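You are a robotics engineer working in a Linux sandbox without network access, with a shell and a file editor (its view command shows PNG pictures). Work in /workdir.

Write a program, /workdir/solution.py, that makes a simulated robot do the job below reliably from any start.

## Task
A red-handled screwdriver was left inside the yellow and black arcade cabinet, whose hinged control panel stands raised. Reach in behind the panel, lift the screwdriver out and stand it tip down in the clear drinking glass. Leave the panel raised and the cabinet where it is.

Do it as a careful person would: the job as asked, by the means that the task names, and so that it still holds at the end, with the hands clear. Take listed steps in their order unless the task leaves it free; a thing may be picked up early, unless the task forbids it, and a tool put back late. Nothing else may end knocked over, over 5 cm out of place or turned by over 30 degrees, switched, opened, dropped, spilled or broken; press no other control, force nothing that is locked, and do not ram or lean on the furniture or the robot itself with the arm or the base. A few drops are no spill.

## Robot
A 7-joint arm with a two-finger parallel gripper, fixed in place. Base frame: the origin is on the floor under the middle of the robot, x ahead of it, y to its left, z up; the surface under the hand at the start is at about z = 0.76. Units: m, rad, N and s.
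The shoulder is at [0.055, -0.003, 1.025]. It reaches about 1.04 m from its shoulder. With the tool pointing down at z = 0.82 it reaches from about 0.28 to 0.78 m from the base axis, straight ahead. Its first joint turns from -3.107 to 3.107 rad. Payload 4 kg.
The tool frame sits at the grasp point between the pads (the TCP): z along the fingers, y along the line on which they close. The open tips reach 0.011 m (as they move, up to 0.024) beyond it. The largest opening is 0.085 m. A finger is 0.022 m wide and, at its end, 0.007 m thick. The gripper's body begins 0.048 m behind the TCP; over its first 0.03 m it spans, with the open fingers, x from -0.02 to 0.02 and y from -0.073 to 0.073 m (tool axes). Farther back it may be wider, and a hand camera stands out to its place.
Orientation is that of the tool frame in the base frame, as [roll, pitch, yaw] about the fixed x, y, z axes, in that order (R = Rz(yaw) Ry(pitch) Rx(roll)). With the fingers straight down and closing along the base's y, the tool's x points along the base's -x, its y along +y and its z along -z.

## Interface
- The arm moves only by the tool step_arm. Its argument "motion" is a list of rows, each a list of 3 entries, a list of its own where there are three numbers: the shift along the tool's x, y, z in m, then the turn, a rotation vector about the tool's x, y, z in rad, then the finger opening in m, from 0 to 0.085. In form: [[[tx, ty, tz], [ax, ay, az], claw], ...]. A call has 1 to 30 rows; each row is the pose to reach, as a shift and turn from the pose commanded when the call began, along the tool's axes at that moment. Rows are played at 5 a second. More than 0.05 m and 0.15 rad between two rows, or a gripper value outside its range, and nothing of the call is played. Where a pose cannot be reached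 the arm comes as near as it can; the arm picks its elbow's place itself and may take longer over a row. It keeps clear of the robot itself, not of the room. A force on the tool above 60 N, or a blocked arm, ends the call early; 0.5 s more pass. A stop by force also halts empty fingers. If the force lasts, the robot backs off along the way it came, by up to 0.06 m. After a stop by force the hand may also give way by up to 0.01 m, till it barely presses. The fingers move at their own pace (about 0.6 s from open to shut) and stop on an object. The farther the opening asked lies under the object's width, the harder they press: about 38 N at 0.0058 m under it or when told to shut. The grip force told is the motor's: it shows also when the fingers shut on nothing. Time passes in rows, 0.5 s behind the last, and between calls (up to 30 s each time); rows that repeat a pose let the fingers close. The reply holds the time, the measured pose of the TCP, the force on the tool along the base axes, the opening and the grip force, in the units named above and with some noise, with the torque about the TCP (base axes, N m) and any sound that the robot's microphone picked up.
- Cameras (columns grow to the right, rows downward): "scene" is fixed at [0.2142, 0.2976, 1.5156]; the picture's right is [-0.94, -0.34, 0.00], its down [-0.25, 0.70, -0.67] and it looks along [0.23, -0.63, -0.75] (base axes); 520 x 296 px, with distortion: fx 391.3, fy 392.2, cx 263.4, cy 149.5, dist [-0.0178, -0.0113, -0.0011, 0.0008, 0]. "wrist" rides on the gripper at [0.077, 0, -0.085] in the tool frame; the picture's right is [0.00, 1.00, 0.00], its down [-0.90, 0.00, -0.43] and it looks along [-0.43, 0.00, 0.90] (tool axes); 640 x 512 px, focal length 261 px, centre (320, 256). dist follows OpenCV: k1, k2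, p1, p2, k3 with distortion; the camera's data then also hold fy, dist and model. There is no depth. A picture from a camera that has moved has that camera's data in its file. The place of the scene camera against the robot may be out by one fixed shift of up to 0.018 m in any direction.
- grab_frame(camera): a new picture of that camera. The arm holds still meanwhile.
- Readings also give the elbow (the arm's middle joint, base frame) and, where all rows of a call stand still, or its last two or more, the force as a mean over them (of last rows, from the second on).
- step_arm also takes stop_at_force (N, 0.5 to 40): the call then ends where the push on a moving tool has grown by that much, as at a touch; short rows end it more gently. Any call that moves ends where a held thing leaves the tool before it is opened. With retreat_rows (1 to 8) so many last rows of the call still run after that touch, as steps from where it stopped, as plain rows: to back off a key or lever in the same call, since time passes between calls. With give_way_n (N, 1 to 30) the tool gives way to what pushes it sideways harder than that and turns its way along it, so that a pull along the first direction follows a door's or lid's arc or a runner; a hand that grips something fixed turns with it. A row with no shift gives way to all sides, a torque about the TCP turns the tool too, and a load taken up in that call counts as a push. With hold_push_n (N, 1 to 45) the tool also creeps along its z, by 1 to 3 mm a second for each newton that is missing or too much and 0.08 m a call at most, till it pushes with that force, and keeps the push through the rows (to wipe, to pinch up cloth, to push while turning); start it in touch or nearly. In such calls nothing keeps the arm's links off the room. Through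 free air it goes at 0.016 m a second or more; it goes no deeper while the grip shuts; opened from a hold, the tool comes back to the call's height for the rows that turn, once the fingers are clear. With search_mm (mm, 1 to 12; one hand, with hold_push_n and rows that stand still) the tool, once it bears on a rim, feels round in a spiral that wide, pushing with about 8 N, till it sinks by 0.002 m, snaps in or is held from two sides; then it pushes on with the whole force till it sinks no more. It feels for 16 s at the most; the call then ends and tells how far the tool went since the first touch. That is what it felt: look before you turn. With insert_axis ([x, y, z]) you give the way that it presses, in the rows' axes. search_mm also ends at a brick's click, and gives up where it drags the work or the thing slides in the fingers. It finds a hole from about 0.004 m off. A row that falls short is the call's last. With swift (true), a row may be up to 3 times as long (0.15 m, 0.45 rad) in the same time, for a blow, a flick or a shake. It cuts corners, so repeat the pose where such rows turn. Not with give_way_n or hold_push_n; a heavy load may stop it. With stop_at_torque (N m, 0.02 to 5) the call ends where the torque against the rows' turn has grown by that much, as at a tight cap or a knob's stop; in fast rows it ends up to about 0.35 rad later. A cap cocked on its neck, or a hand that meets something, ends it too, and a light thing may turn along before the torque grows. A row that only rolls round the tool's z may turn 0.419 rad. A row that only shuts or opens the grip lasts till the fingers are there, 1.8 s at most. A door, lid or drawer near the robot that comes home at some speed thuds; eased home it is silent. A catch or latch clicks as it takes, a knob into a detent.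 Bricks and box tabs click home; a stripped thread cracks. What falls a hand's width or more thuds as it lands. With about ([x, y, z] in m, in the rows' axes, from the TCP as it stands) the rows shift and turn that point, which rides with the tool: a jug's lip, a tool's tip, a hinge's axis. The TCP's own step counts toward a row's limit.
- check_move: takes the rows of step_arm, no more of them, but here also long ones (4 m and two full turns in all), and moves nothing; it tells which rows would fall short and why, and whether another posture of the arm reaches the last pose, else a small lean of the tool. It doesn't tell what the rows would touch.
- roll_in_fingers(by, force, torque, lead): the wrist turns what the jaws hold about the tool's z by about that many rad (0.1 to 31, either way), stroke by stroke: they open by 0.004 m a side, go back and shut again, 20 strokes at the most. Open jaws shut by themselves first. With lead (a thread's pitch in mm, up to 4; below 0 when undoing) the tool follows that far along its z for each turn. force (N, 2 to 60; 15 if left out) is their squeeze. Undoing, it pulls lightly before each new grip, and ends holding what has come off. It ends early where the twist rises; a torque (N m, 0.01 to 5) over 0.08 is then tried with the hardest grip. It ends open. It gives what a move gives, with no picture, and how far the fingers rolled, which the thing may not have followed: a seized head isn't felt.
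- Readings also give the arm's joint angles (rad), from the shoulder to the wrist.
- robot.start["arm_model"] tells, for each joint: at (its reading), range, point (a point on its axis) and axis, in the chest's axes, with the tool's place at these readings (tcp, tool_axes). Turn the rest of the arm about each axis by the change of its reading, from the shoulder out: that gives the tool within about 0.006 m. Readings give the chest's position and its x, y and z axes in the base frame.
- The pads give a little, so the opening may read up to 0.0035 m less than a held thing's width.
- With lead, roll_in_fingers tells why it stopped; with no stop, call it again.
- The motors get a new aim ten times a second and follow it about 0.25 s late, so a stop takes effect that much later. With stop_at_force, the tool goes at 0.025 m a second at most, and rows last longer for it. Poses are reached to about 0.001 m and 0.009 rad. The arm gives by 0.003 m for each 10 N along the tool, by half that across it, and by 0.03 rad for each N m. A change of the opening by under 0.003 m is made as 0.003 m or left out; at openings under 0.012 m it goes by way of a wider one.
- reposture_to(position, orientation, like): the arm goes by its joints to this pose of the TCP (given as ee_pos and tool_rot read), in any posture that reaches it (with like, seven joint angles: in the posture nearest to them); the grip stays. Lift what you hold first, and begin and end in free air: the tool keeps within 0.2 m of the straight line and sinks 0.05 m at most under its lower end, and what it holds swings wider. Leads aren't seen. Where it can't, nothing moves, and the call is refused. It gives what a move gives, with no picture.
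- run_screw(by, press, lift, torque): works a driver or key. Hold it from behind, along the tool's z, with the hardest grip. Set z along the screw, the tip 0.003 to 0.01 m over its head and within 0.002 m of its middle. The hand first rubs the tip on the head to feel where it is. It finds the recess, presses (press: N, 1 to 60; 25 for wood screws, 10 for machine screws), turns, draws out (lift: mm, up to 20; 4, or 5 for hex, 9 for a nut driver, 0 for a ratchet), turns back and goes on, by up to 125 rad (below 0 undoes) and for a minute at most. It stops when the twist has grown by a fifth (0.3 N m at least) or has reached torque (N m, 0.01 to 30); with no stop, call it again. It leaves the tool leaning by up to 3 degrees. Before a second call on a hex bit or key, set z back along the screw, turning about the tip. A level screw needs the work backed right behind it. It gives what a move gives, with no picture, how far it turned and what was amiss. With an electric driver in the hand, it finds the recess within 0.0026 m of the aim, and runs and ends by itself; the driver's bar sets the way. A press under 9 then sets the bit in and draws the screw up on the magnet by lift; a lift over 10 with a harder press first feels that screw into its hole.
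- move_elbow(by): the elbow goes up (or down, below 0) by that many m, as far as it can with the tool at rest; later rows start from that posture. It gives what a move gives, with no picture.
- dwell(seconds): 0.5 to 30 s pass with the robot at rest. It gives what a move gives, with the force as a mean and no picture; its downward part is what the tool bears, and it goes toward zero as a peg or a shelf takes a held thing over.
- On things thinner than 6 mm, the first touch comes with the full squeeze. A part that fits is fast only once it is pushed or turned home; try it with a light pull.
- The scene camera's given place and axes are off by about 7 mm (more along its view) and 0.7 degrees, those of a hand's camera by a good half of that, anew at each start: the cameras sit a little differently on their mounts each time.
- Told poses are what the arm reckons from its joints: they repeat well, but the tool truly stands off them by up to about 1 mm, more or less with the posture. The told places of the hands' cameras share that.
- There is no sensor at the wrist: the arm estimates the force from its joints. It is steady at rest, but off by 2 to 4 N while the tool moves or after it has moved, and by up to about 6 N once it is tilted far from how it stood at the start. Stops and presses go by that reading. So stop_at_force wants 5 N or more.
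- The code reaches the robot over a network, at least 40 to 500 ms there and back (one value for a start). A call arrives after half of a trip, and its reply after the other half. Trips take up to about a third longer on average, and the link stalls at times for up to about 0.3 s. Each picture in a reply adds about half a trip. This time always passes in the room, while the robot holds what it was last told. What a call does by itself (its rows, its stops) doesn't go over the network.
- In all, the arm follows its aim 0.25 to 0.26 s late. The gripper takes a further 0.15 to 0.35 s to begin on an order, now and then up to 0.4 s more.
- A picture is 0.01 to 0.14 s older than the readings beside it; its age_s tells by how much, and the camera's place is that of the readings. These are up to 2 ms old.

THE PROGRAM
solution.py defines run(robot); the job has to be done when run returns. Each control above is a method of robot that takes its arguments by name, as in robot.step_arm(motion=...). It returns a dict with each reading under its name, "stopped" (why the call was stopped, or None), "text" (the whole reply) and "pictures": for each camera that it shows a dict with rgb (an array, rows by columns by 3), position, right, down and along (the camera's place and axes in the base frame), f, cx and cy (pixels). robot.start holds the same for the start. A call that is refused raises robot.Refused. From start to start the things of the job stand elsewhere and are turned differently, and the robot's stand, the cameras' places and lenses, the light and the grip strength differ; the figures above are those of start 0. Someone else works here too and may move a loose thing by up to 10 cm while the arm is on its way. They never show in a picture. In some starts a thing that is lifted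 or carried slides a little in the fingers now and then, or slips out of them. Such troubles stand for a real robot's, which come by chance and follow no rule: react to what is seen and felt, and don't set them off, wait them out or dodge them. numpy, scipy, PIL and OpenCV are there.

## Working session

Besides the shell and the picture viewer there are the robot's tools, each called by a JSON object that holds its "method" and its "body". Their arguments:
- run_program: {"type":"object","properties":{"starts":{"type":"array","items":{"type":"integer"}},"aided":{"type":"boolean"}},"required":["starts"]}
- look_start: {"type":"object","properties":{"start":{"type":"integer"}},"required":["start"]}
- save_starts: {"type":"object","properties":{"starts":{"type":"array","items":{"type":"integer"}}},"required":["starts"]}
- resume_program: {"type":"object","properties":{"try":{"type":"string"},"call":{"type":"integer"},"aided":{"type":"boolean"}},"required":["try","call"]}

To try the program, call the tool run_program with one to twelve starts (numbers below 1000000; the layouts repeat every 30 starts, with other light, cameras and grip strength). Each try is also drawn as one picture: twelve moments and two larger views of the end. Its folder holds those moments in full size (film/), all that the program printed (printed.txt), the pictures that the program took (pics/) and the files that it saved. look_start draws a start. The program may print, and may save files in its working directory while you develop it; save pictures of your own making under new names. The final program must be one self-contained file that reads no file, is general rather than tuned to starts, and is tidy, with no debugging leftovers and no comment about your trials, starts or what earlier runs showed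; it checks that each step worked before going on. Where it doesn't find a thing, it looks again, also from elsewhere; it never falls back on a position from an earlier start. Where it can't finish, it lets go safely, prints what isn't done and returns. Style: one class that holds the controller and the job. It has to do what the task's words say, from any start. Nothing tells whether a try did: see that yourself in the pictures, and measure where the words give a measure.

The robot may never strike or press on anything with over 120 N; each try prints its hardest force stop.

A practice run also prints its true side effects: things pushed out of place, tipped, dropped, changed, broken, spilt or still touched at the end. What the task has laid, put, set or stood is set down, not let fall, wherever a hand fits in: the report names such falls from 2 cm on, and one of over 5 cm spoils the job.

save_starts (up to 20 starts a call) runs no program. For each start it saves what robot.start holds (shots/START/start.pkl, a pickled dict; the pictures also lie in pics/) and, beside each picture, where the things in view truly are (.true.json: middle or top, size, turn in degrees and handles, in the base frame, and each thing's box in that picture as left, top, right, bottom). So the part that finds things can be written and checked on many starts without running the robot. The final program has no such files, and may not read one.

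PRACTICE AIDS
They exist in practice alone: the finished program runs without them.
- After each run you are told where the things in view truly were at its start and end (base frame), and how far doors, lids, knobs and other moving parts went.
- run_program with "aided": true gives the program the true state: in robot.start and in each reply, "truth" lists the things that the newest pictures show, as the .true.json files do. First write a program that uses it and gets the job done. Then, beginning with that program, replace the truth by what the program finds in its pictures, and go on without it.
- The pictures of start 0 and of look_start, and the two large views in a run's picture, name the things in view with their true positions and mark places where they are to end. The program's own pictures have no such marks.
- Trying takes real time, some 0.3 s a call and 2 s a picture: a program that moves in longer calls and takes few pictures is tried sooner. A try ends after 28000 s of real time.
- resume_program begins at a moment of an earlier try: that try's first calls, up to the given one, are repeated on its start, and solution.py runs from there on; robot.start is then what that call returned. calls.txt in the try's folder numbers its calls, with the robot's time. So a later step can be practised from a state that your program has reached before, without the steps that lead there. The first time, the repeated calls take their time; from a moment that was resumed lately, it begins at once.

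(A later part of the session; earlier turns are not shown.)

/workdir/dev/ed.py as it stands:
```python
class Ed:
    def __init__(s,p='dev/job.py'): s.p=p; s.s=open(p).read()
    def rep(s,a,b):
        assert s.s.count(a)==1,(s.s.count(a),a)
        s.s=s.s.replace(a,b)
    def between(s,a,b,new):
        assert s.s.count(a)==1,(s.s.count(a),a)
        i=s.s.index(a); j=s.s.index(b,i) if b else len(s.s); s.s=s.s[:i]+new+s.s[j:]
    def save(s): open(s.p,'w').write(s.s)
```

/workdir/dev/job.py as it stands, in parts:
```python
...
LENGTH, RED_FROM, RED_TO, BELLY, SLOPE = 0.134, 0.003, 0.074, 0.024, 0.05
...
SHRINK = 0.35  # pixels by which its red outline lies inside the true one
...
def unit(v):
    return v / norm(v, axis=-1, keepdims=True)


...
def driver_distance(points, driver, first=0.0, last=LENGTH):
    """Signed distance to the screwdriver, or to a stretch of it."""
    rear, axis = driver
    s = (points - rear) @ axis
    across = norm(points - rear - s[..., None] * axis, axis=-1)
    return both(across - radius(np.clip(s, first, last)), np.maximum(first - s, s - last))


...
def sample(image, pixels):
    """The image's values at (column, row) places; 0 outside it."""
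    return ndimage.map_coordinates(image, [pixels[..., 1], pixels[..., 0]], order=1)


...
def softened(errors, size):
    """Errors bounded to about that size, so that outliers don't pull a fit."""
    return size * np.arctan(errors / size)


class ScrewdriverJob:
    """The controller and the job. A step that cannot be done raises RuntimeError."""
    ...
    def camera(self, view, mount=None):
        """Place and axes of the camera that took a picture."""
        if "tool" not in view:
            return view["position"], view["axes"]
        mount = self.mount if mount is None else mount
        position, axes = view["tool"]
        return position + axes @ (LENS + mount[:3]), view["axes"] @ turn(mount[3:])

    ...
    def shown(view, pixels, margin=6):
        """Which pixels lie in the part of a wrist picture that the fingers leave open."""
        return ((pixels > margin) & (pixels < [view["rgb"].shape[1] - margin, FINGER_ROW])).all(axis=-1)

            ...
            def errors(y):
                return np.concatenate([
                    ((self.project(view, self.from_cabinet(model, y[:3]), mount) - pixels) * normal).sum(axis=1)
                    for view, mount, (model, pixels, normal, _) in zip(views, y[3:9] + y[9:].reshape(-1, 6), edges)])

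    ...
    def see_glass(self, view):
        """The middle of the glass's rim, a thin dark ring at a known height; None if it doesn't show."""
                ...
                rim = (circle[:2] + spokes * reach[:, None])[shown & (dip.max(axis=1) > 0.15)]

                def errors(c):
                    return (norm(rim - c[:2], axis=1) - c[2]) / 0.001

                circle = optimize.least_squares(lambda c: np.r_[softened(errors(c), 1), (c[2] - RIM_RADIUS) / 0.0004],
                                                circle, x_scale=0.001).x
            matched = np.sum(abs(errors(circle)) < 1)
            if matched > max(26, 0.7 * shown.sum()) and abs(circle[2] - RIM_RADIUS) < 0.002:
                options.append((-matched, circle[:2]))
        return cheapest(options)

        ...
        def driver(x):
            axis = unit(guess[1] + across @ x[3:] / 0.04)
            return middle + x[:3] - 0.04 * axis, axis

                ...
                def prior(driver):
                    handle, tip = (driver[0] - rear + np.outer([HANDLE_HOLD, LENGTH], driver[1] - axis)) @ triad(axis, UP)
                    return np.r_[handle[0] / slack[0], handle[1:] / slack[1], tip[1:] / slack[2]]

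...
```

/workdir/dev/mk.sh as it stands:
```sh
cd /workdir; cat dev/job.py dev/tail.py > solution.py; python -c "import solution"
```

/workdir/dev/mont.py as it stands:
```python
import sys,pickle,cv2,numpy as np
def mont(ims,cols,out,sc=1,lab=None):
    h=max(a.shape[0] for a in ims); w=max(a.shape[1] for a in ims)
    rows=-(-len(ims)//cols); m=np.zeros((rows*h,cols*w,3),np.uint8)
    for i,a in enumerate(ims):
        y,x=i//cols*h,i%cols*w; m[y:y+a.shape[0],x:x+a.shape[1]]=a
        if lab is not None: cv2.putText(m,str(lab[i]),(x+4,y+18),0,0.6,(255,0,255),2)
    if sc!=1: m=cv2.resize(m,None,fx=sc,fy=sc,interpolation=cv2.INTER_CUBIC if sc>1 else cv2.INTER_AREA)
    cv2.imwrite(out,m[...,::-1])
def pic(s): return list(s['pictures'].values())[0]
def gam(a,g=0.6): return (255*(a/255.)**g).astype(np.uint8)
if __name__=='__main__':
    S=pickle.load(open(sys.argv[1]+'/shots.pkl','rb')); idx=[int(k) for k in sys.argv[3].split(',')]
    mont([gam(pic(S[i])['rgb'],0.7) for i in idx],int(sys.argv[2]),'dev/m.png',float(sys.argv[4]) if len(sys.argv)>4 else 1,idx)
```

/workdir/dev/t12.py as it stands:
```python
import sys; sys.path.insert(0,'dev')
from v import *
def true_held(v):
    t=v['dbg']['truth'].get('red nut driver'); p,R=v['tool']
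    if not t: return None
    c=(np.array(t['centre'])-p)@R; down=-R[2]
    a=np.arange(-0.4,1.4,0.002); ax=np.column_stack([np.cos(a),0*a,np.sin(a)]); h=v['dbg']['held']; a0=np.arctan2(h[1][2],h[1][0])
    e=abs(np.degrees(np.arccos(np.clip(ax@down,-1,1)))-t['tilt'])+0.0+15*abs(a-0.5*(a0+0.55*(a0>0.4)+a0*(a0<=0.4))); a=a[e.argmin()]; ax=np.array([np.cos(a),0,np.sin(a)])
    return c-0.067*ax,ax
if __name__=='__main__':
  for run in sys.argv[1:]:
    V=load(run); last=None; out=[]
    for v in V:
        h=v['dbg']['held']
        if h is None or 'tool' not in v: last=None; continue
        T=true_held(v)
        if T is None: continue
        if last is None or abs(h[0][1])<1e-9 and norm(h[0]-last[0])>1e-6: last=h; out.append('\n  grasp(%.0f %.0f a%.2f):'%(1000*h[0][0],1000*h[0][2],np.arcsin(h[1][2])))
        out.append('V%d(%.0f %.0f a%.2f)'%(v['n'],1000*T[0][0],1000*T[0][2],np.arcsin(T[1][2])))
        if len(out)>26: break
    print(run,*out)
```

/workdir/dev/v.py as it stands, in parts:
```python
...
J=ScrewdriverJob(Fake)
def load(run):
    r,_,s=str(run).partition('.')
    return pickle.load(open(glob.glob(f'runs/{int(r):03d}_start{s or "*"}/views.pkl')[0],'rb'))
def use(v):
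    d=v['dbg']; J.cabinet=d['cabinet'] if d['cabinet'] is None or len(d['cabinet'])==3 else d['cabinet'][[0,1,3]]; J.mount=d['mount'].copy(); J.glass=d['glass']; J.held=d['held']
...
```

```bash
cd /workdir; cat dev/tail.py; echo ------; cat dev/t14.py; echo ------; cat dev/v.py; echo -----; cat dev/lg.sh; echo -----; cat dev/t13.py; ls runs
```

```text
# ---- development only
import pickle, time, traceback
np.set_printoptions(precision=4, suppress=True, linewidth=220)
def _fmt(x):
    if isinstance(x, dict): return 'V%d' % x.get('n', -1)
    if isinstance(x, list) and len(x) > 4: return '[%d]' % len(x)
    if isinstance(x, (tuple, list)): return '(' + ','.join(_fmt(a) for a in x) + ')'
    if isinstance(x, np.ndarray): return 'R' if x.shape == (3, 3) else ('A' if x.size > 10 else '[' + ' '.join('%.4f' % a for a in x.ravel()) + ']')
    return '%.4f' % x if isinstance(x, float) else str(x)
class _Robot:
    def __init__(s, r, log): s.r = r; s.log = log; s.start = r.start; s.Refused = r.Refused; s.n = 0; s.truth = None
    def __getattr__(s, name):
        def call(**kw):
            out = getattr(s.r, name)(**kw); s.n += 1; s.truth = out.get('truth')
            if name == 'step_arm':
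                s.log('    #%d t%.1f' % (s.n, out['t']), len(kw['motion']), kw.get('stop_at_force', ''), out['ee_pos'], 'F', out['ft_force'], 'w', out['opening'], 'q', np.round(out['joint angles'], 2).tolist(), 'e', np.round(out['elbow'], 2).tolist())
                if out['stopped'] or 'reach' in out['text']: s.log('!! STOP', out['stopped'], '|', out['text'][:260].replace('\n', ' '))
            return out
        return call
class Debug(ScrewdriverJob):
    def __init__(s, robot):
        s.f = open('log.txt', 'w'); s.views = []
        super().__init__(_Robot(robot, s.log))
    def log(s, *a): print(*a, file=s.f, flush=True)
    def look(s, camera='wrist'):
        v = super().look(camera); v['n'] = len(s.views); t = s.robot.truth
        t = {} if t is None else {a['name']: a for a in (t if isinstance(t, list) else t['things'])}
        v['dbg'] = dict(cabinet=s.cabinet, mount=s.mount.copy(), glass=s.glass, held=s.held, opening=s.state['opening'], truth=t, call=s.robot.n); s.views.append(v)
        d = t.get('red nut driver'); s.log('  look V%d' % v['n'], camera, '#%d' % s.robot.n, d and (d['centre'], d['tilt']), t.get('rinsing glass', {}).get('centre', ''))
        return v
def _wrap(name):
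    def f(s, *a, **k):
        t = time.time(); r = getattr(ScrewdriverJob, name)(s, *a, **k); extra = ''
        if name == 'fit_cabinet': extra = _fmt(s.cabinet) + _fmt(s.mount)
        if name in ('check_hold', 'pick_up'): extra = 'held ' + _fmt(s.held)
        if name in ('see_driver', 'see_near') and r: extra = 'centre ' + _fmt(r[0] + 0.067 * r[1])
        if name == 'way_out': extra = 'gaps ' + str([round(1000 * float(s.clearance(p, a[2])), 1) for p in r[:16:2]])
        if name == 'see_near' or name == 'plan_grasp': a = ()
        if name != 'travel' or not r: s.log(name, _fmt(a) if name not in ('way_out', 'back_out') else '', '->', _fmt(r), extra, '%.1fs' % (time.time() - t))
        return r
    setattr(Debug, name, f)
for _n in 'match_paint fit_cabinet see_glass see_driver see_near plan_grasp way_out pick_up check_hold plan_lay_down lay_down plan_insertion lower_tip stands_in_glass travel back_out still_lies check_cabinet match_edges'.split():
    if hasattr(ScrewdriverJob, _n): _wrap(_n)
def run(robot):
    j = Debug(robot)
    try: j.run()
    finally: pickle.dump(j.views, open('views.pkl', 'wb')); np.save('bare.npy', np.packbits(j.bare))
------
import sys; sys.path.insert(0,'dev')
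from v import *
ims=[]
old=J.fit_driver
def fd(view,rays,guess,prior):
    r=old(view,rays,guess,prior); print('   fit',len(rays),'%.2f'%r[0],end=''); return r
J.fit_driver=fd
for a in sys.argv[1:]:
    run,i=a.split(':'); v=load(run)[int(i)]; use(v); print(a,end=''); ok=J.check_hold(v); print(ok)
    d=(v['tool'][0]+v['tool'][1]@J.held[0],v['tool'][1]@J.held[1]); x0,y0=275,150
    a=cv2.resize(v['rgb'][y0:y0+150,x0:x0+90],None,fx=3,fy=3,interpolation=cv2.INTER_CUBIC)
    dot=lambda q,col:cv2.circle(a,tuple(np.round((q-[x0,y0]+0.5)*3-0.5).astype(int).tolist()),1,col,-1)
    for r in J.red_outlines(v):
        for q in J.project(v,J.camera(v)[0]+r): dot(q,(0,255,0))
    side=unit(np.cross(d[1],d[0]-J.camera(v)[0]))
    for s in np.arange(0,.134,.003):
        for k in (1,-1): dot(J.project(v,d[0]+s*d[1]+k*side*radius(s)),(0,0,255))
    ims.append(a)
mont(ims,6,'dev/m.png',0.9)
------
import sys,time,pickle,glob; sys.path.insert(0,'dev')
from job import *
from mont import mont,gam
np.set_printoptions(precision=4,suppress=True,linewidth=200)
class Fake:
    start=pickle.load(open('shots/0/start.pkl','rb'))
J=ScrewdriverJob(Fake)
def load(run):
    r,_,s=str(run).partition('.')
    return pickle.load(open(glob.glob(f'runs/{int(r):03d}_start{s or "*"}/views.pkl')[0],'rb'))
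def use(v):
    d=v['dbg']; J.cabinet=d['cabinet'] if d['cabinet'] is None or len(d['cabinet'])==3 else d['cabinet'][[0,1,3]]; J.mount=d['mount'].copy(); J.glass=d['glass']; J.held=d['held']
def draw(v):
    use(v); a=gam(v['rgb'],0.8).copy()
    if 'tool' in v:
        dot=lambda q,c:cv2.circle(a,tuple(np.round(q).clip(-99,999).astype(int).tolist()),0,c,-1)
        for r in J.red_outlines(v):
            for q in J.project(v,J.camera(v)[0]+r): dot(q,(0,255,0))
        if J.held is not None:
            p,R=v['tool']; D=(p+R@J.held[0],R@J.held[1]); side=unit(np.cross(D[1],D[0]-J.camera(v)[0]))
            for s in np.arange(0,.134,.002):
                for k in (1,-1): dot(J.project(v,D[0]+s*D[1]+k*side*radius(s)),(0,200,255))
    return a
if __name__=='__main__':
    L=[a.split(':') for a in sys.argv[3:]]; C={r:load(r) for r,_ in L}
    mont([draw(C[r][int(i)]) for r,i in L],int(sys.argv[1]),'dev/m.png',float(sys.argv[2]),sys.argv[3:])
-----
# brief logs: lg.sh RUN [starts]
r=$(printf %03d $1); shift
for d in $(if [ $# -gt 0 ]; then for s in "$@"; do echo runs/${r}_start$s; done; else ls -d runs/${r}_start*; fi); do echo "== $d"; grep -v '^    #' $d/log.txt | awk '/^fit_cabinet/{f=$0; if($0!~/False/)next} /^(match_|  look|plan_insertion|way_out|see_near)/{next} {if(f!=""){print f; f=""} print}' | cut -c1-${W:-170}; done
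-----
import sys; sys.path.insert(0,'dev')
from v import *
from t12 import true_held
for run in sys.argv[1:]:
    V=load(run); out=[]; first=None; G=[]; S=[]
    for v in V[:42]:
        if 'tool' not in v or v['n']<7: continue
        use(v); T=v['dbg']['truth']; g=J.see_glass(v); h=v['dbg']['held']
        if 'rinsing glass' in T: G.append('-' if g is None else '%.0f'%(1000*norm(g-T['rinsing glass']['centre'][:2])))
        d=T.get('red nut driver')
        if h is None:
            first=None
            if d and J.glass is not None:
                st=J.stands_in_glass(v); s=J.see_driver(v)
                S.append(('S' if st else '')+('!' if d['tilt']<60 else '')+('-' if s is None else '%.0f'%(1000*norm(s[0]+0.067*s[1]-d['centre']))))
            continue
        if first is None: first=cur=h; out.append('|')
        if d is None or d['tilt']>50: continue
        J.held=cur; ok=J.check_hold(v); cur=J.held; p,R=v['tool']; c=p+R@(cur[0]+0.067*cur[1])
        out.append('%s%.0f/%.0f'%('' if ok else 'X',1000*norm(c-d['centre']),np.degrees(np.arccos(-(R@cur[1])[2]))-d['tilt']))
    print(run,'hold',*out); print('   glass',*G); print('   driver',*S)
002_start1
004_start0
005_start0
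006_start0
007_start0
008_start0
009_start0
010_start12
010_start25
010_start27
010_start4
011_start1
011_start2
011_start25
011_start27
011_start8
012_start2
012_start25
012_start27
012_start8
013_start27
014_start27
015_start27
016_start1
016_start28
016_start9
```

```bash
cd /workdir; cat dev/mock.py; cat dev/drop.py
```

```text
"""Kinematic mock: flow and planners with perception replaced by the truth (real pictures are still run through the perception code)."""
import sys; sys.path.insert(0,'dev')
import pickle,time,glob
from job import *
np.set_printoptions(precision=3,suppress=True,linewidth=200)
PIC=pickle.load(open('runs/010_start4/views.pkl','rb'))
class Robot:
    class Refused(Exception): pass
    def __init__(s,k,cab,glass,driver):
        s.start=pickle.load(open(f'shots/{k}/start.pkl','rb')); s.p=np.array(s.start['ee_pos']); s.R=Rotation.from_euler('xyz',s.start['tool_rot']).as_matrix()
        s.w=0.085; s.cab=cab; s.glass=glass; s.driver=driver; s.held=None; s.q7=s.start['joint angles'][6]; s.n=0; s.trace=[]; s.slip=[]
    def step_arm(s,motion,**k):
        assert 1<=len(motion)<=30; s.n+=1; p0,R0=s.p,s.R; last=(np.zeros(3),np.eye(3))
        for t,a,w in motion:
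            assert 0<=w<=0.085 and norm(np.array(t)-last[0])<=0.05 and norm(rotvec(last[1].T@turn(a)))<=0.15; last=(np.array(t),turn(a))
            s.p,s.R=p0+R0@t,R0@turn(a); q=posture((s.p,s.R))[2]; s.q7=q+2*np.pi*round((s.q7-q)/2/np.pi); s.trace.append((s.p,s.R,s.w,s.q7))
        if s.held is not None:
            s.driver=(s.p+s.R@s.held[0],s.R@s.held[1])
            if w>s.w: s.held=None
        if s.held is None:
            s.w=w; h=(s.p-s.driver[0])@s.driver[1]
            if w==0 and driver_distance(s.p,s.driver)<0.02: s.held=((s.driver[0]-s.p)@s.R,s.driver[1]@s.R); s.w=2*radius(h)
        return {'ee_pos':s.p,'tool_rot':Rotation.from_matrix(s.R).as_euler('xyz'),'opening':s.w,'stopped':None,'joint angles':[0]*6+[s.q7],'ft_force':[0,0,0]}
    def grab_frame(s,camera):
        v=dict(PIC[8] if camera=='wrist' else PIC[0]); v.pop('tool',None)
        if camera=='wrist': v['right'],v['down'],v['along']=(s.R@LENS_AXES).T; v['position']=s.p+s.R@LENS
        return {'pictures':{camera:v}}
class Mock(ScrewdriverJob):
    def match_paint(s,v): return s.robot.cab.copy()
    def match_edges(s,v): return s.robot.cab.copy()
    def fit_cabinet(s,v): return True
    def edges_match(s,*a): super().edges_match(*a); return True
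    def see_glass(s,v): super().see_glass(v); return s.robot.glass if s.shown(v,s.project(v,on_plane(s.robot.glass,RIM_HEIGHT))) else None
    def see_driver(s,v):
        super().see_driver(v); d=s.robot.driver; return d if (abs(s.project(v,d[0]+0.05*d[1])-[320,190])<[310,180]).all() and abs(d[1][2])<0.3 else None
    def see_near(s,v,*a): super().see_near(v,*a); return s.robot.driver
    def note_table(s,v):
        u=(MAP-s.cabinet[:2])@level(s.cabinet[2]-np.radians(30))[:2]; s.bare|=s.shown(v,s.project(v,on_plane(MAP,TABLE)))&(u<-0.14)&(u>-0.42)
    def let_go(s,w): print('  let go at',s.pose[0],'tip',s.robot.driver[0]+LENGTH*s.robot.driver[1]); super().let_go(w)
    def plan_grasp(s,d): r=super().plan_grasp(d); print('  grasp',r); return r
LAY={0:((0.616,-0.301,30),(0.393,-0.07)),12:((0.616,-0.601,30),(0.318,-0.431)),25:((0.251,0.666,120),(0.018,0.365)),27:((0.79,0.365,75),(0.549,0.307)),2:((0.616,-0.351,30),(0.255,-0.166)),8:((0.666,-0.251,30),(0.435,-0.146))}
def world(k,uvh=(0.0145,0.0672,-np.pi/6)):
    (x,y,a),g=LAY[k]; cab=np.array([x,y,np.radians(a)]); R=turn(cab[2]*UP)
    return Robot(k,cab,np.array(g),(R@[uvh[0],uvh[1],0.7968]+[x,y,0],unit(level(cab[2]+uvh[2])-SLOPE*UP)))
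if __name__=='__main__':
    for k in map(int,sys.argv[1:]):
        r=world(k); t=time.time(); j=Mock(r); j.run()
        print(k,'calls',r.n,'max strain %.3f'%max(strain(a[:2]) for a in r.trace),'max q7 %.2f'%max(abs(a[3]) for a in r.trace),'%.0fs'%(time.time()-t))

class Drops(Debug):
    rng=np.random.default_rng(SEED); left=NDROPS; armed=None
    def way_out(s,start,angles,body,top,driver=None):
        way=super().way_out(start,angles,body,top,driver)
        if driver is None and s.left>0 and top==1.04:
            s.left-=1; h=min(0.015+s.rng.exponential(0.075),0.22); s.armed=h
            return [p for p in way if p[0][2]<start[2]+h]+[None]+way
        return way
    def follow(s,poses,guard=None):
        if s.armed and any(p is None for p in poses):
            k=[p is None for p in poses].index(True); ok=super().follow(poses[:k],guard); h,s.armed=s.armed,None
            if s.held: s.set_claw(s.state['opening']+0.006); s.held=None; s.set_claw(0)
            poses[:]=poses[k+1:]; s.log('DROP from %.0f'%(1000*h),ok); return False
        return super().follow(poses,guard)
    def back_out(s,way): return super().back_out([p for p in way if p is not None])
    def plan_grasp(s,d):
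        r=super().plan_grasp(d); pose,claw,_=s.grasp_pose(d,*r); c=s.in_cabinet(d[0]); t=s.views[-1]['dbg']['truth'].get('red nut driver')
        s.log('PLAN u%.0f v%.0f h%.0f hold %.3f gap %.1f'%(1000*c[0],1000*c[1],np.degrees((azimuth(d[1])-s.cabinet[2]+np.pi)%(2*np.pi)-np.pi),r[0],1000*s.clearance(pose,s.body(claw))),_fmt(r[1]),t and ('err',np.round(1000*(d[0]+0.067*d[1]-t['centre'])).tolist(),t['tilt'])); return r
def run(robot):
    j=Drops(robot)
    try: j.run()
    finally: pickle.dump(j.views,open('views.pkl','wb'))
```

```bash
cd /workdir; python dev/v.py 2 0.9 16.28:29 16.28:30; grep -n "V2[89]\|V3[0-2]" -A3 runs/016_start28/log.txt | cut -c1-220 | head -50
```

```text
270:  look V28 wrist #165 ([0.714, -0.535, 0.796], 90) 
271:see_driver (V28) -> ([0.6502 -0.5133 0.7972],[0.9406 -0.3371 -0.0408]) centre [0.7132 -0.5359 0.7945] 0.2s
272-still_lies (0.0018) -> True  1.1s
273-    #166 t489.8 13 8 [0.6639, -0.5152, 0.8129] F [-1.2, -0.8, 0.2] w 0.0341 q [-0.5, 1.14, 0.67, 0.92, -0.92, 0.86, 0.86] e [0.4, -0.19, 1.19]
274-    #167 t491.0 1  [0.664, -0.515, 0.8128] F [-1.5, -0.3, -0.2] w 0.0248 q [-0.5, 1.14, 0.67, 0.92, -0.92, 0.86, 0.86] e [0.4, -0.19, 1.19]
--
283:  look V29 wrist #173 ([0.263, -0.401, 0.946], 25) [0.29, -0.411, 0.806]
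284-see_near () -> ([0.2376 -0.3917 1.0064],[0.3586 -0.1385 -0.9232]) centre [0.2617 -0.4010 0.9446] 0.1s
285:check_hold (V29) -> True held ([-0.0195 0.0001 0.0078],[0.8669 0.0067 0.4986]) 0.1s
286:see_glass (V29) -> [0.2895 -0.4105]  0.0s
287-    #174 t517.1 4 6 [0.2713, -0.4036, 0.935] F [-0.8, 0.4, -0.5] w 0.0248 q [-0.5, 0.97, 0.89, 1.13, -0.19, 1.72, 0.94] e [0.36, -0.17, 1.26]
288:  look V30 wrist #175 ([0.278, -0.407, 0.88], 25) [0.29, -0.411, 0.806]
289:see_glass (V30) -> None  0.0s
290-    #176 t520.7 3 15 [0.26, -0.3994, 1.0002] F [-2.0, -1.8, 0.3] w 0.0248 q [-0.51, 0.88, 0.9, 1.08, -0.12, 1.83, 0.97] e [0.34, -0.17, 1.29]
291-lower_tip (R) -> False  10.4s
292-plan_insertion () -> R  0.1s
--
294:  look V31 wrist #178 ([0.266, -0.401, 0.944], 26) [0.29, -0.411, 0.806]
295-see_near () -> ([0.2387 -0.3912 1.0046],[0.3817 -0.1415 -0.9134]) centre [0.2643 -0.4007 0.9434] 0.1s
296:check_hold (V31) -> True held ([-0.0195 -0.0000 0.0078],[0.8663 0.0083 0.4994]) 0.1s
297:see_glass (V31) -> [0.2894 -0.4105]  0.1s
298-    #179 t525.8 4 6 [0.2701, -0.4035, 0.9339] F [-1.8, 1.3, 0.8] w 0.0245 q [-0.5, 0.96, 0.88, 1.16, -0.19, 1.7, 0.94] e [0.36, -0.17, 1.26]
299:  look V32 wrist #180 ([0.277, -0.406, 0.88], 25) [0.29, -0.411, 0.806]
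300:see_glass (V32) -> None  0.0s
301-    #181 t529.5 3 15 [0.2571, -0.399, 0.9998] F [-0.6, -0.7, -1.6] w 0.0245 q [-0.5, 0.87, 0.92, 1.11, -0.14, 1.81, 0.99] e [0.34, -0.16, 1.29]
302-lower_tip (R) -> False  9.7s
303-plan_insertion () -> R  0.1s
```

View /workdir/dev/m.png

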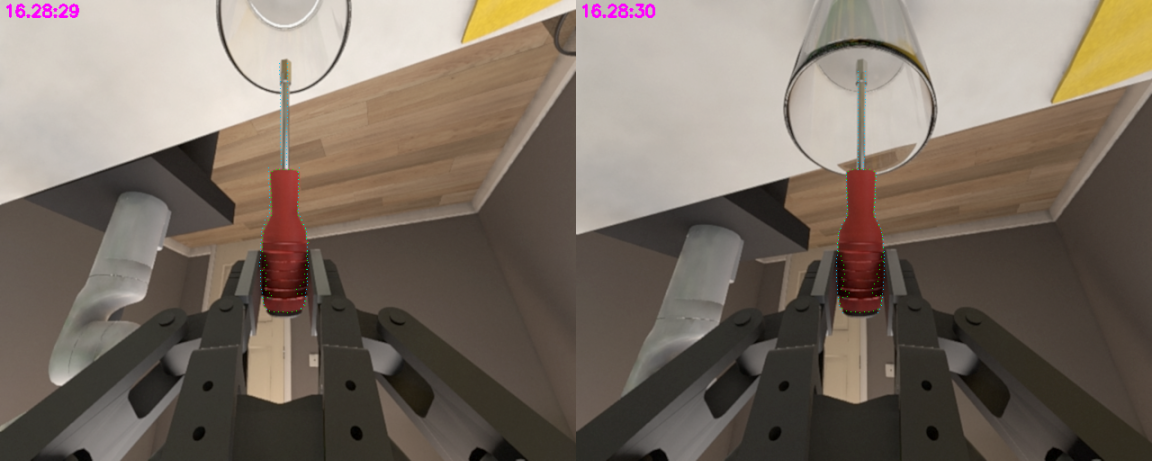

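```bash
cd /workdir; cat > dev/t15.py <<'EOF'
import sys; sys.path.insert(0,'dev')
from v import *
import inspect,textwrap,job
src=textwrap.dedent(inspect.getsource(ScrewdriverJob.see_glass)).replace("        if matched >","        print('   ',middle,circle,matched,shown.sum(),len(rim),'%.3f'%sample(votes.T,((middle-plane[0,0])/step)[None])[0])\n        if matched >")
exec(src,job.__dict__); ScrewdriverJob.see_glass=job.see_glass
for a in sys.argv[1:]:
    r,i=a.split(':'); v=load(r)[int(i)]; use(v); print(a,v['dbg']['truth'].get('rinsing glass',{}).get('centre'),J.camera(v)[0]); print(J.see_glass(v))
EOF
python dev/t15.py 16.28:30 16.28:32 16.28:34
```

```text
16.28:30 [0.29, -0.411, 0.806] [ 0.3718 -0.4425  0.9577]
    [ 0.2918 -0.4125] [ 0.291  -0.4114  0.0383] 49 72 56 0.058
    [ 0.2058 -0.2265] [ 0.2058 -0.2265  0.0378] 0 54 0 0.020
    [ 0.2178 -0.2125] [ 0.2178 -0.2125  0.0378] 0 59 0 0.019
    [ 0.1218 -0.3125] [ 0.1413 -0.3267  0.0378] 3 37 3 0.019
    [ 0.2618 -0.4805] [ 0.2614 -0.4801  0.0378] 6 72 9 0.017
    [ 0.2938 -0.3725] [ 0.2948 -0.3731  0.0378] 10 72 13 0.017
None
16.28:32 [0.29, -0.411, 0.806] [ 0.37   -0.4424  0.9592]
    [ 0.29   -0.4104] [ 0.2907 -0.4113  0.0383] 49 72 58 0.057
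    [ 0.204  -0.2244] [ 0.204  -0.2244  0.0378] 0 46 0 0.020
    [ 0.258  -0.4784] [ 0.2557 -0.4777  0.0378] 6 72 10 0.017
    [ 0.218  -0.2124] [ 0.218  -0.2124  0.0378] 0 52 0 0.016
    [ 0.228  -0.2844] [ 0.228  -0.2844  0.0378] 0 72 0 0.015
    [ 0.18   -0.3544] [ 0.18   -0.3544  0.0378] 0 61 0 0.014
None
16.28:34 [0.29, -0.411, 0.806] [ 0.3716 -0.4409  0.9597]
    [ 0.2916 -0.4109] [ 0.2908 -0.4113  0.0383] 48 72 57 0.062
    [ 0.2056 -0.2229] [ 0.2056 -0.2229  0.0378] 0 45 0 0.019
    [ 0.2176 -0.2109] [ 0.2176 -0.2109  0.0378] 0 49 0 0.018
    [ 0.2596 -0.4789] [ 0.2608 -0.48    0.0378] 6 72 9 0.018
    [ 0.2596 -0.4369] [ 0.2561 -0.4357  0.0378] 6 72 8 0.015
    [ 0.1216 -0.4089] [ 0.1258 -0.4119  0.0378] 2 37 2 0.015
None
```

```bash
cd /workdir; python - <<'EOF'
import sys; sys.path.insert(0,'dev')
from ed import Ed
e=Ed()
e.rep("matched > max(26, 0.7 * shown.sum())","matched > max(26, 0.55 * shown.sum())")
e.rep("/ max(pixel, 0.0006)","/ max(pixel, 0.001)")
e.save()
EOF
python dev/t13.py 12.2 12.25 12.27 12.8 10.12 10.4 16.28 16.9 11.1 2>&1 | cut -c1-250; python dev/t14.py 12.8:14 12.8:15 12.27:32 10.12:24
```

```text
12.2 hold | | 0/0 1/-0 1/-0 2/-1 2/-0 2/-0
   glass - - - 2 1 - - 0 - 1 - 1 0 0 0 1 0 1 1 -
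   driver 1 3 2 1 2 1 S!- !-
12.25 hold | | 2/0 2/-0 2/-0 3/-1 3/-1 3/-1 3/-1 3/-2 3/-1 4/-2 4/-1 4/-1 | 2/0 2/-0 2/-0 2/-1 2/-1 3/-0 2/-0 3/-1 3/-1 3/-1 4/-2 3/-2
   glass 1 1 - - 1 1 1 1 1 1 1 1 1 1 1 2 1 1 1 1 1 1 1 1 1 1 1 1 1 1 1 1 1 1 516
   driver 2 3 2 2 2 2
12.27 hold | 3/-2 2/3 | 1/-0 2/-1 2/1 1/-0 1/-2 1/-2
   glass 0 0 - - - - 2 - 2 - 2 - 2 - 2 - 2 - 1 0 1 - 2 - 0 1 0 1 1 1 0 -
   driver 1 0 1 1 0 1 1 1 1 1 1 1 1 1 1 1 1 1 S!388 !-
12.8 hold | | 3/-2 3/-3 4/-2 5/-3 4/-3 4/-2
   glass 1 1 - - - 2 - 0 1 0 1 0 1 1 -
   driver 0 1 1 1 S!416 !-
10.12 hold | 1/-1 1/-2 | 1/-1 2/-2 3/-2 1/-2 2/-2 | 1/-0
   glass 3 1 - - - - - - 1 1 1 2 3 - 1 1 1 0 1 1 1 1 2 2 3 - 0 1
   driver 1 0 4 3 4 3 0 1 1 1 S!-
10.4 hold | | 3/3 3/3
   glass 1 0 - - 0 0 1
   driver 1 1 1 2 S!-
16.28 hold | 1/-2 1/-2 1/-1 2/-2 2/-2 2/-3 2/-2 3/-3 3/-4 3/-4 3/-4 3/-4
   glass - 2 1 - 1 1 1 1 1 1 1 1 0 1 1 1 0
   driver 1 1 1 2 1 1 7 8 2 3 2 2 3 3 4 4 2 2
16.9 hold | | 0/2 1/2
   glass 3 0 - - - - - - - - - - - - - - - - - - - 2 2 0 1 1 -
   driver 1 1 6 6 4 5 1 2 1 1 1 2 1 1 0 2 1 2 1 1 S!- !-
11.1 hold
   glass
   driver
12.8:14   fit 46 0.24True
12.8:15   fit 46 0.24True
12.27:32   fit 42 0.29True
10.12:24   fit 34 0.00True
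```

```bash
cd /workdir; python - <<'EOF'
import sys; sys.path.insert(0,'dev')
from ed import Ed
e=Ed()
e.rep("""            axis = unit(guess[1] + across @ x[3:] / 0.04)""","""            axis = unit(guess[1] + across @ x[3:5] / 0.04)""")
e.rep("""            return (driver_distance(points, driver(x), RED_FROM, RED_TO).min(axis=1) + SHRINK * pixel) / max(pixel, 0.001)

        x = np.zeros(5)
        for soft in (4.0, 0.8):
            x = optimize.least_squares(lambda y: np.r_[softened(errors(y), soft), prior(driver(y))], x,
                                       x_scale=0.001, max_nfev=20, xtol=1e-3).x
""","""            gaps = driver_distance(points, driver(x), RED_FROM, RED_TO).min(axis=1)
            return (gaps + SHRINK * pixel + x[5]) / max(pixel, 0.0008)

        x = np.zeros(6)
        for soft in (4.0, 0.8):
            x = optimize.least_squares(lambda y: np.r_[softened(errors(y), soft), prior(driver(y)), y[5] / (0.3 * pixel)],
                                       x, x_scale=0.001, max_nfev=20, xtol=1e-3).x
""")
e.save()
EOF
python dev/t13.py 12.2 12.25 12.27 12.8 10.12 10.4 16.28 16.9 2>&1 | grep -v glass | cut -c1-250; python dev/t14.py 12.8:14 12.8:15 12.27:32 10.12:24; python dev/t15.py 12.25:41;  python dev/v.py 2 0.9 12.25:41 12.8:20
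```

```text
12.2 hold | | 0/0 1/0 1/0 1/0 1/1 1/0
   driver 1 2 2 1 2 1 S!- !-
12.25 hold | | 2/0 2/-0 2/-0 3/-1 3/-1 3/-1 3/-1 3/-1 3/-1 3/-2 3/-1 4/-1 | 2/0 2/-0 2/-0 2/-1 3/-2 3/-1 3/-1 3/-1 3/-1 3/-1 4/-2 3/-2
   driver 2 2 2 2 2 1
12.27 hold | 3/-2 1/2 | 1/-0 1/0 2/1 1/0 2/-1 1/-1
   driver 1 0 1 1 1 1 1 1 1 1 1 1 1 1 1 0 1 1 S!387 !66
12.8 hold | | 2/-2 3/-2 3/-2 3/-2 3/-2 3/-1
   driver 1 1 1 1 S!415 !-
10.12 hold | 2/-2 2/-2 | 1/-1 2/-2 3/-2 1/-2 1/-1 | 1/-0
   driver 1 0 4 3 4 3 1 1 1 1 S!-
10.4 hold | | 3/3 3/2
   driver 1 1 1 2 S!-
16.28 hold | 2/-2 2/-2 1/-2 2/-2 2/-2 2/-2 2/-2 3/-3 3/-4 3/-4 3/-4 3/-3
   driver 1 1 1 2 1 1 7 8 3 3 3 3 4 4 5 4 3 2
16.9 hold | | 0/2 1/3
   driver 1 1 6 6 4 5 1 1 1 1 1 2 1 1 0 2 1 3 1 1 S!- !-
12.8:14   fit 46 0.13True
12.8:15   fit 46 0.02True
12.27:32   fit 42 0.26True
10.12:24   fit 34 0.00True
12.25:41 [0.018, 0.365, 0.806] [-0.1552  0.4574  1.1035]
    [-0.4652  0.5494] [-0.4641  0.5494  0.0379] 30 34 33 0.054
    [-0.4712  0.6574] [-0.475   0.6565  0.0375] 9 45 17 0.041
    [-0.3992  0.6854] [-0.3933  0.6846  0.0378] 10 56 15 0.037
    [-0.4692  0.6274] [-0.4707  0.6276  0.0377] 14 43 19 0.035
    [-0.3592  0.6794] [-0.3626  0.6788  0.0376] 13 72 25 0.029
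    [-0.2572  0.6914] [-0.2574  0.6894  0.0378] 15 67 21 0.028
[-0.4641  0.5494]
```

View /workdir/dev/m.png

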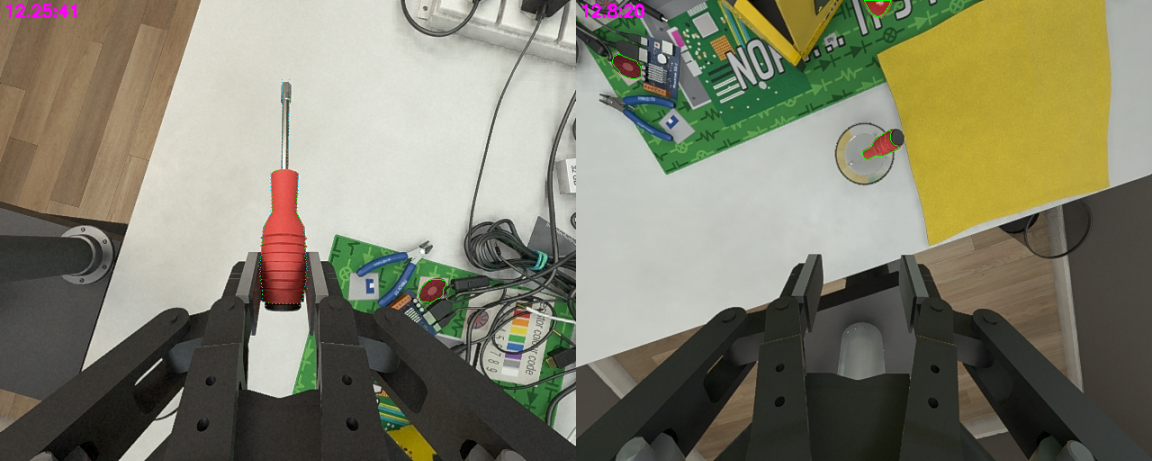

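```bash
cd /workdir; sh dev/mk.sh; python dev/mock.py 0 2>&1 | tail -3
```

```text
The screwdriver stands tip down in the glass.
The cabinet stands in its place with the panel raised.
0 calls 48 max strain 0.023 max q7 2.44 14s
```

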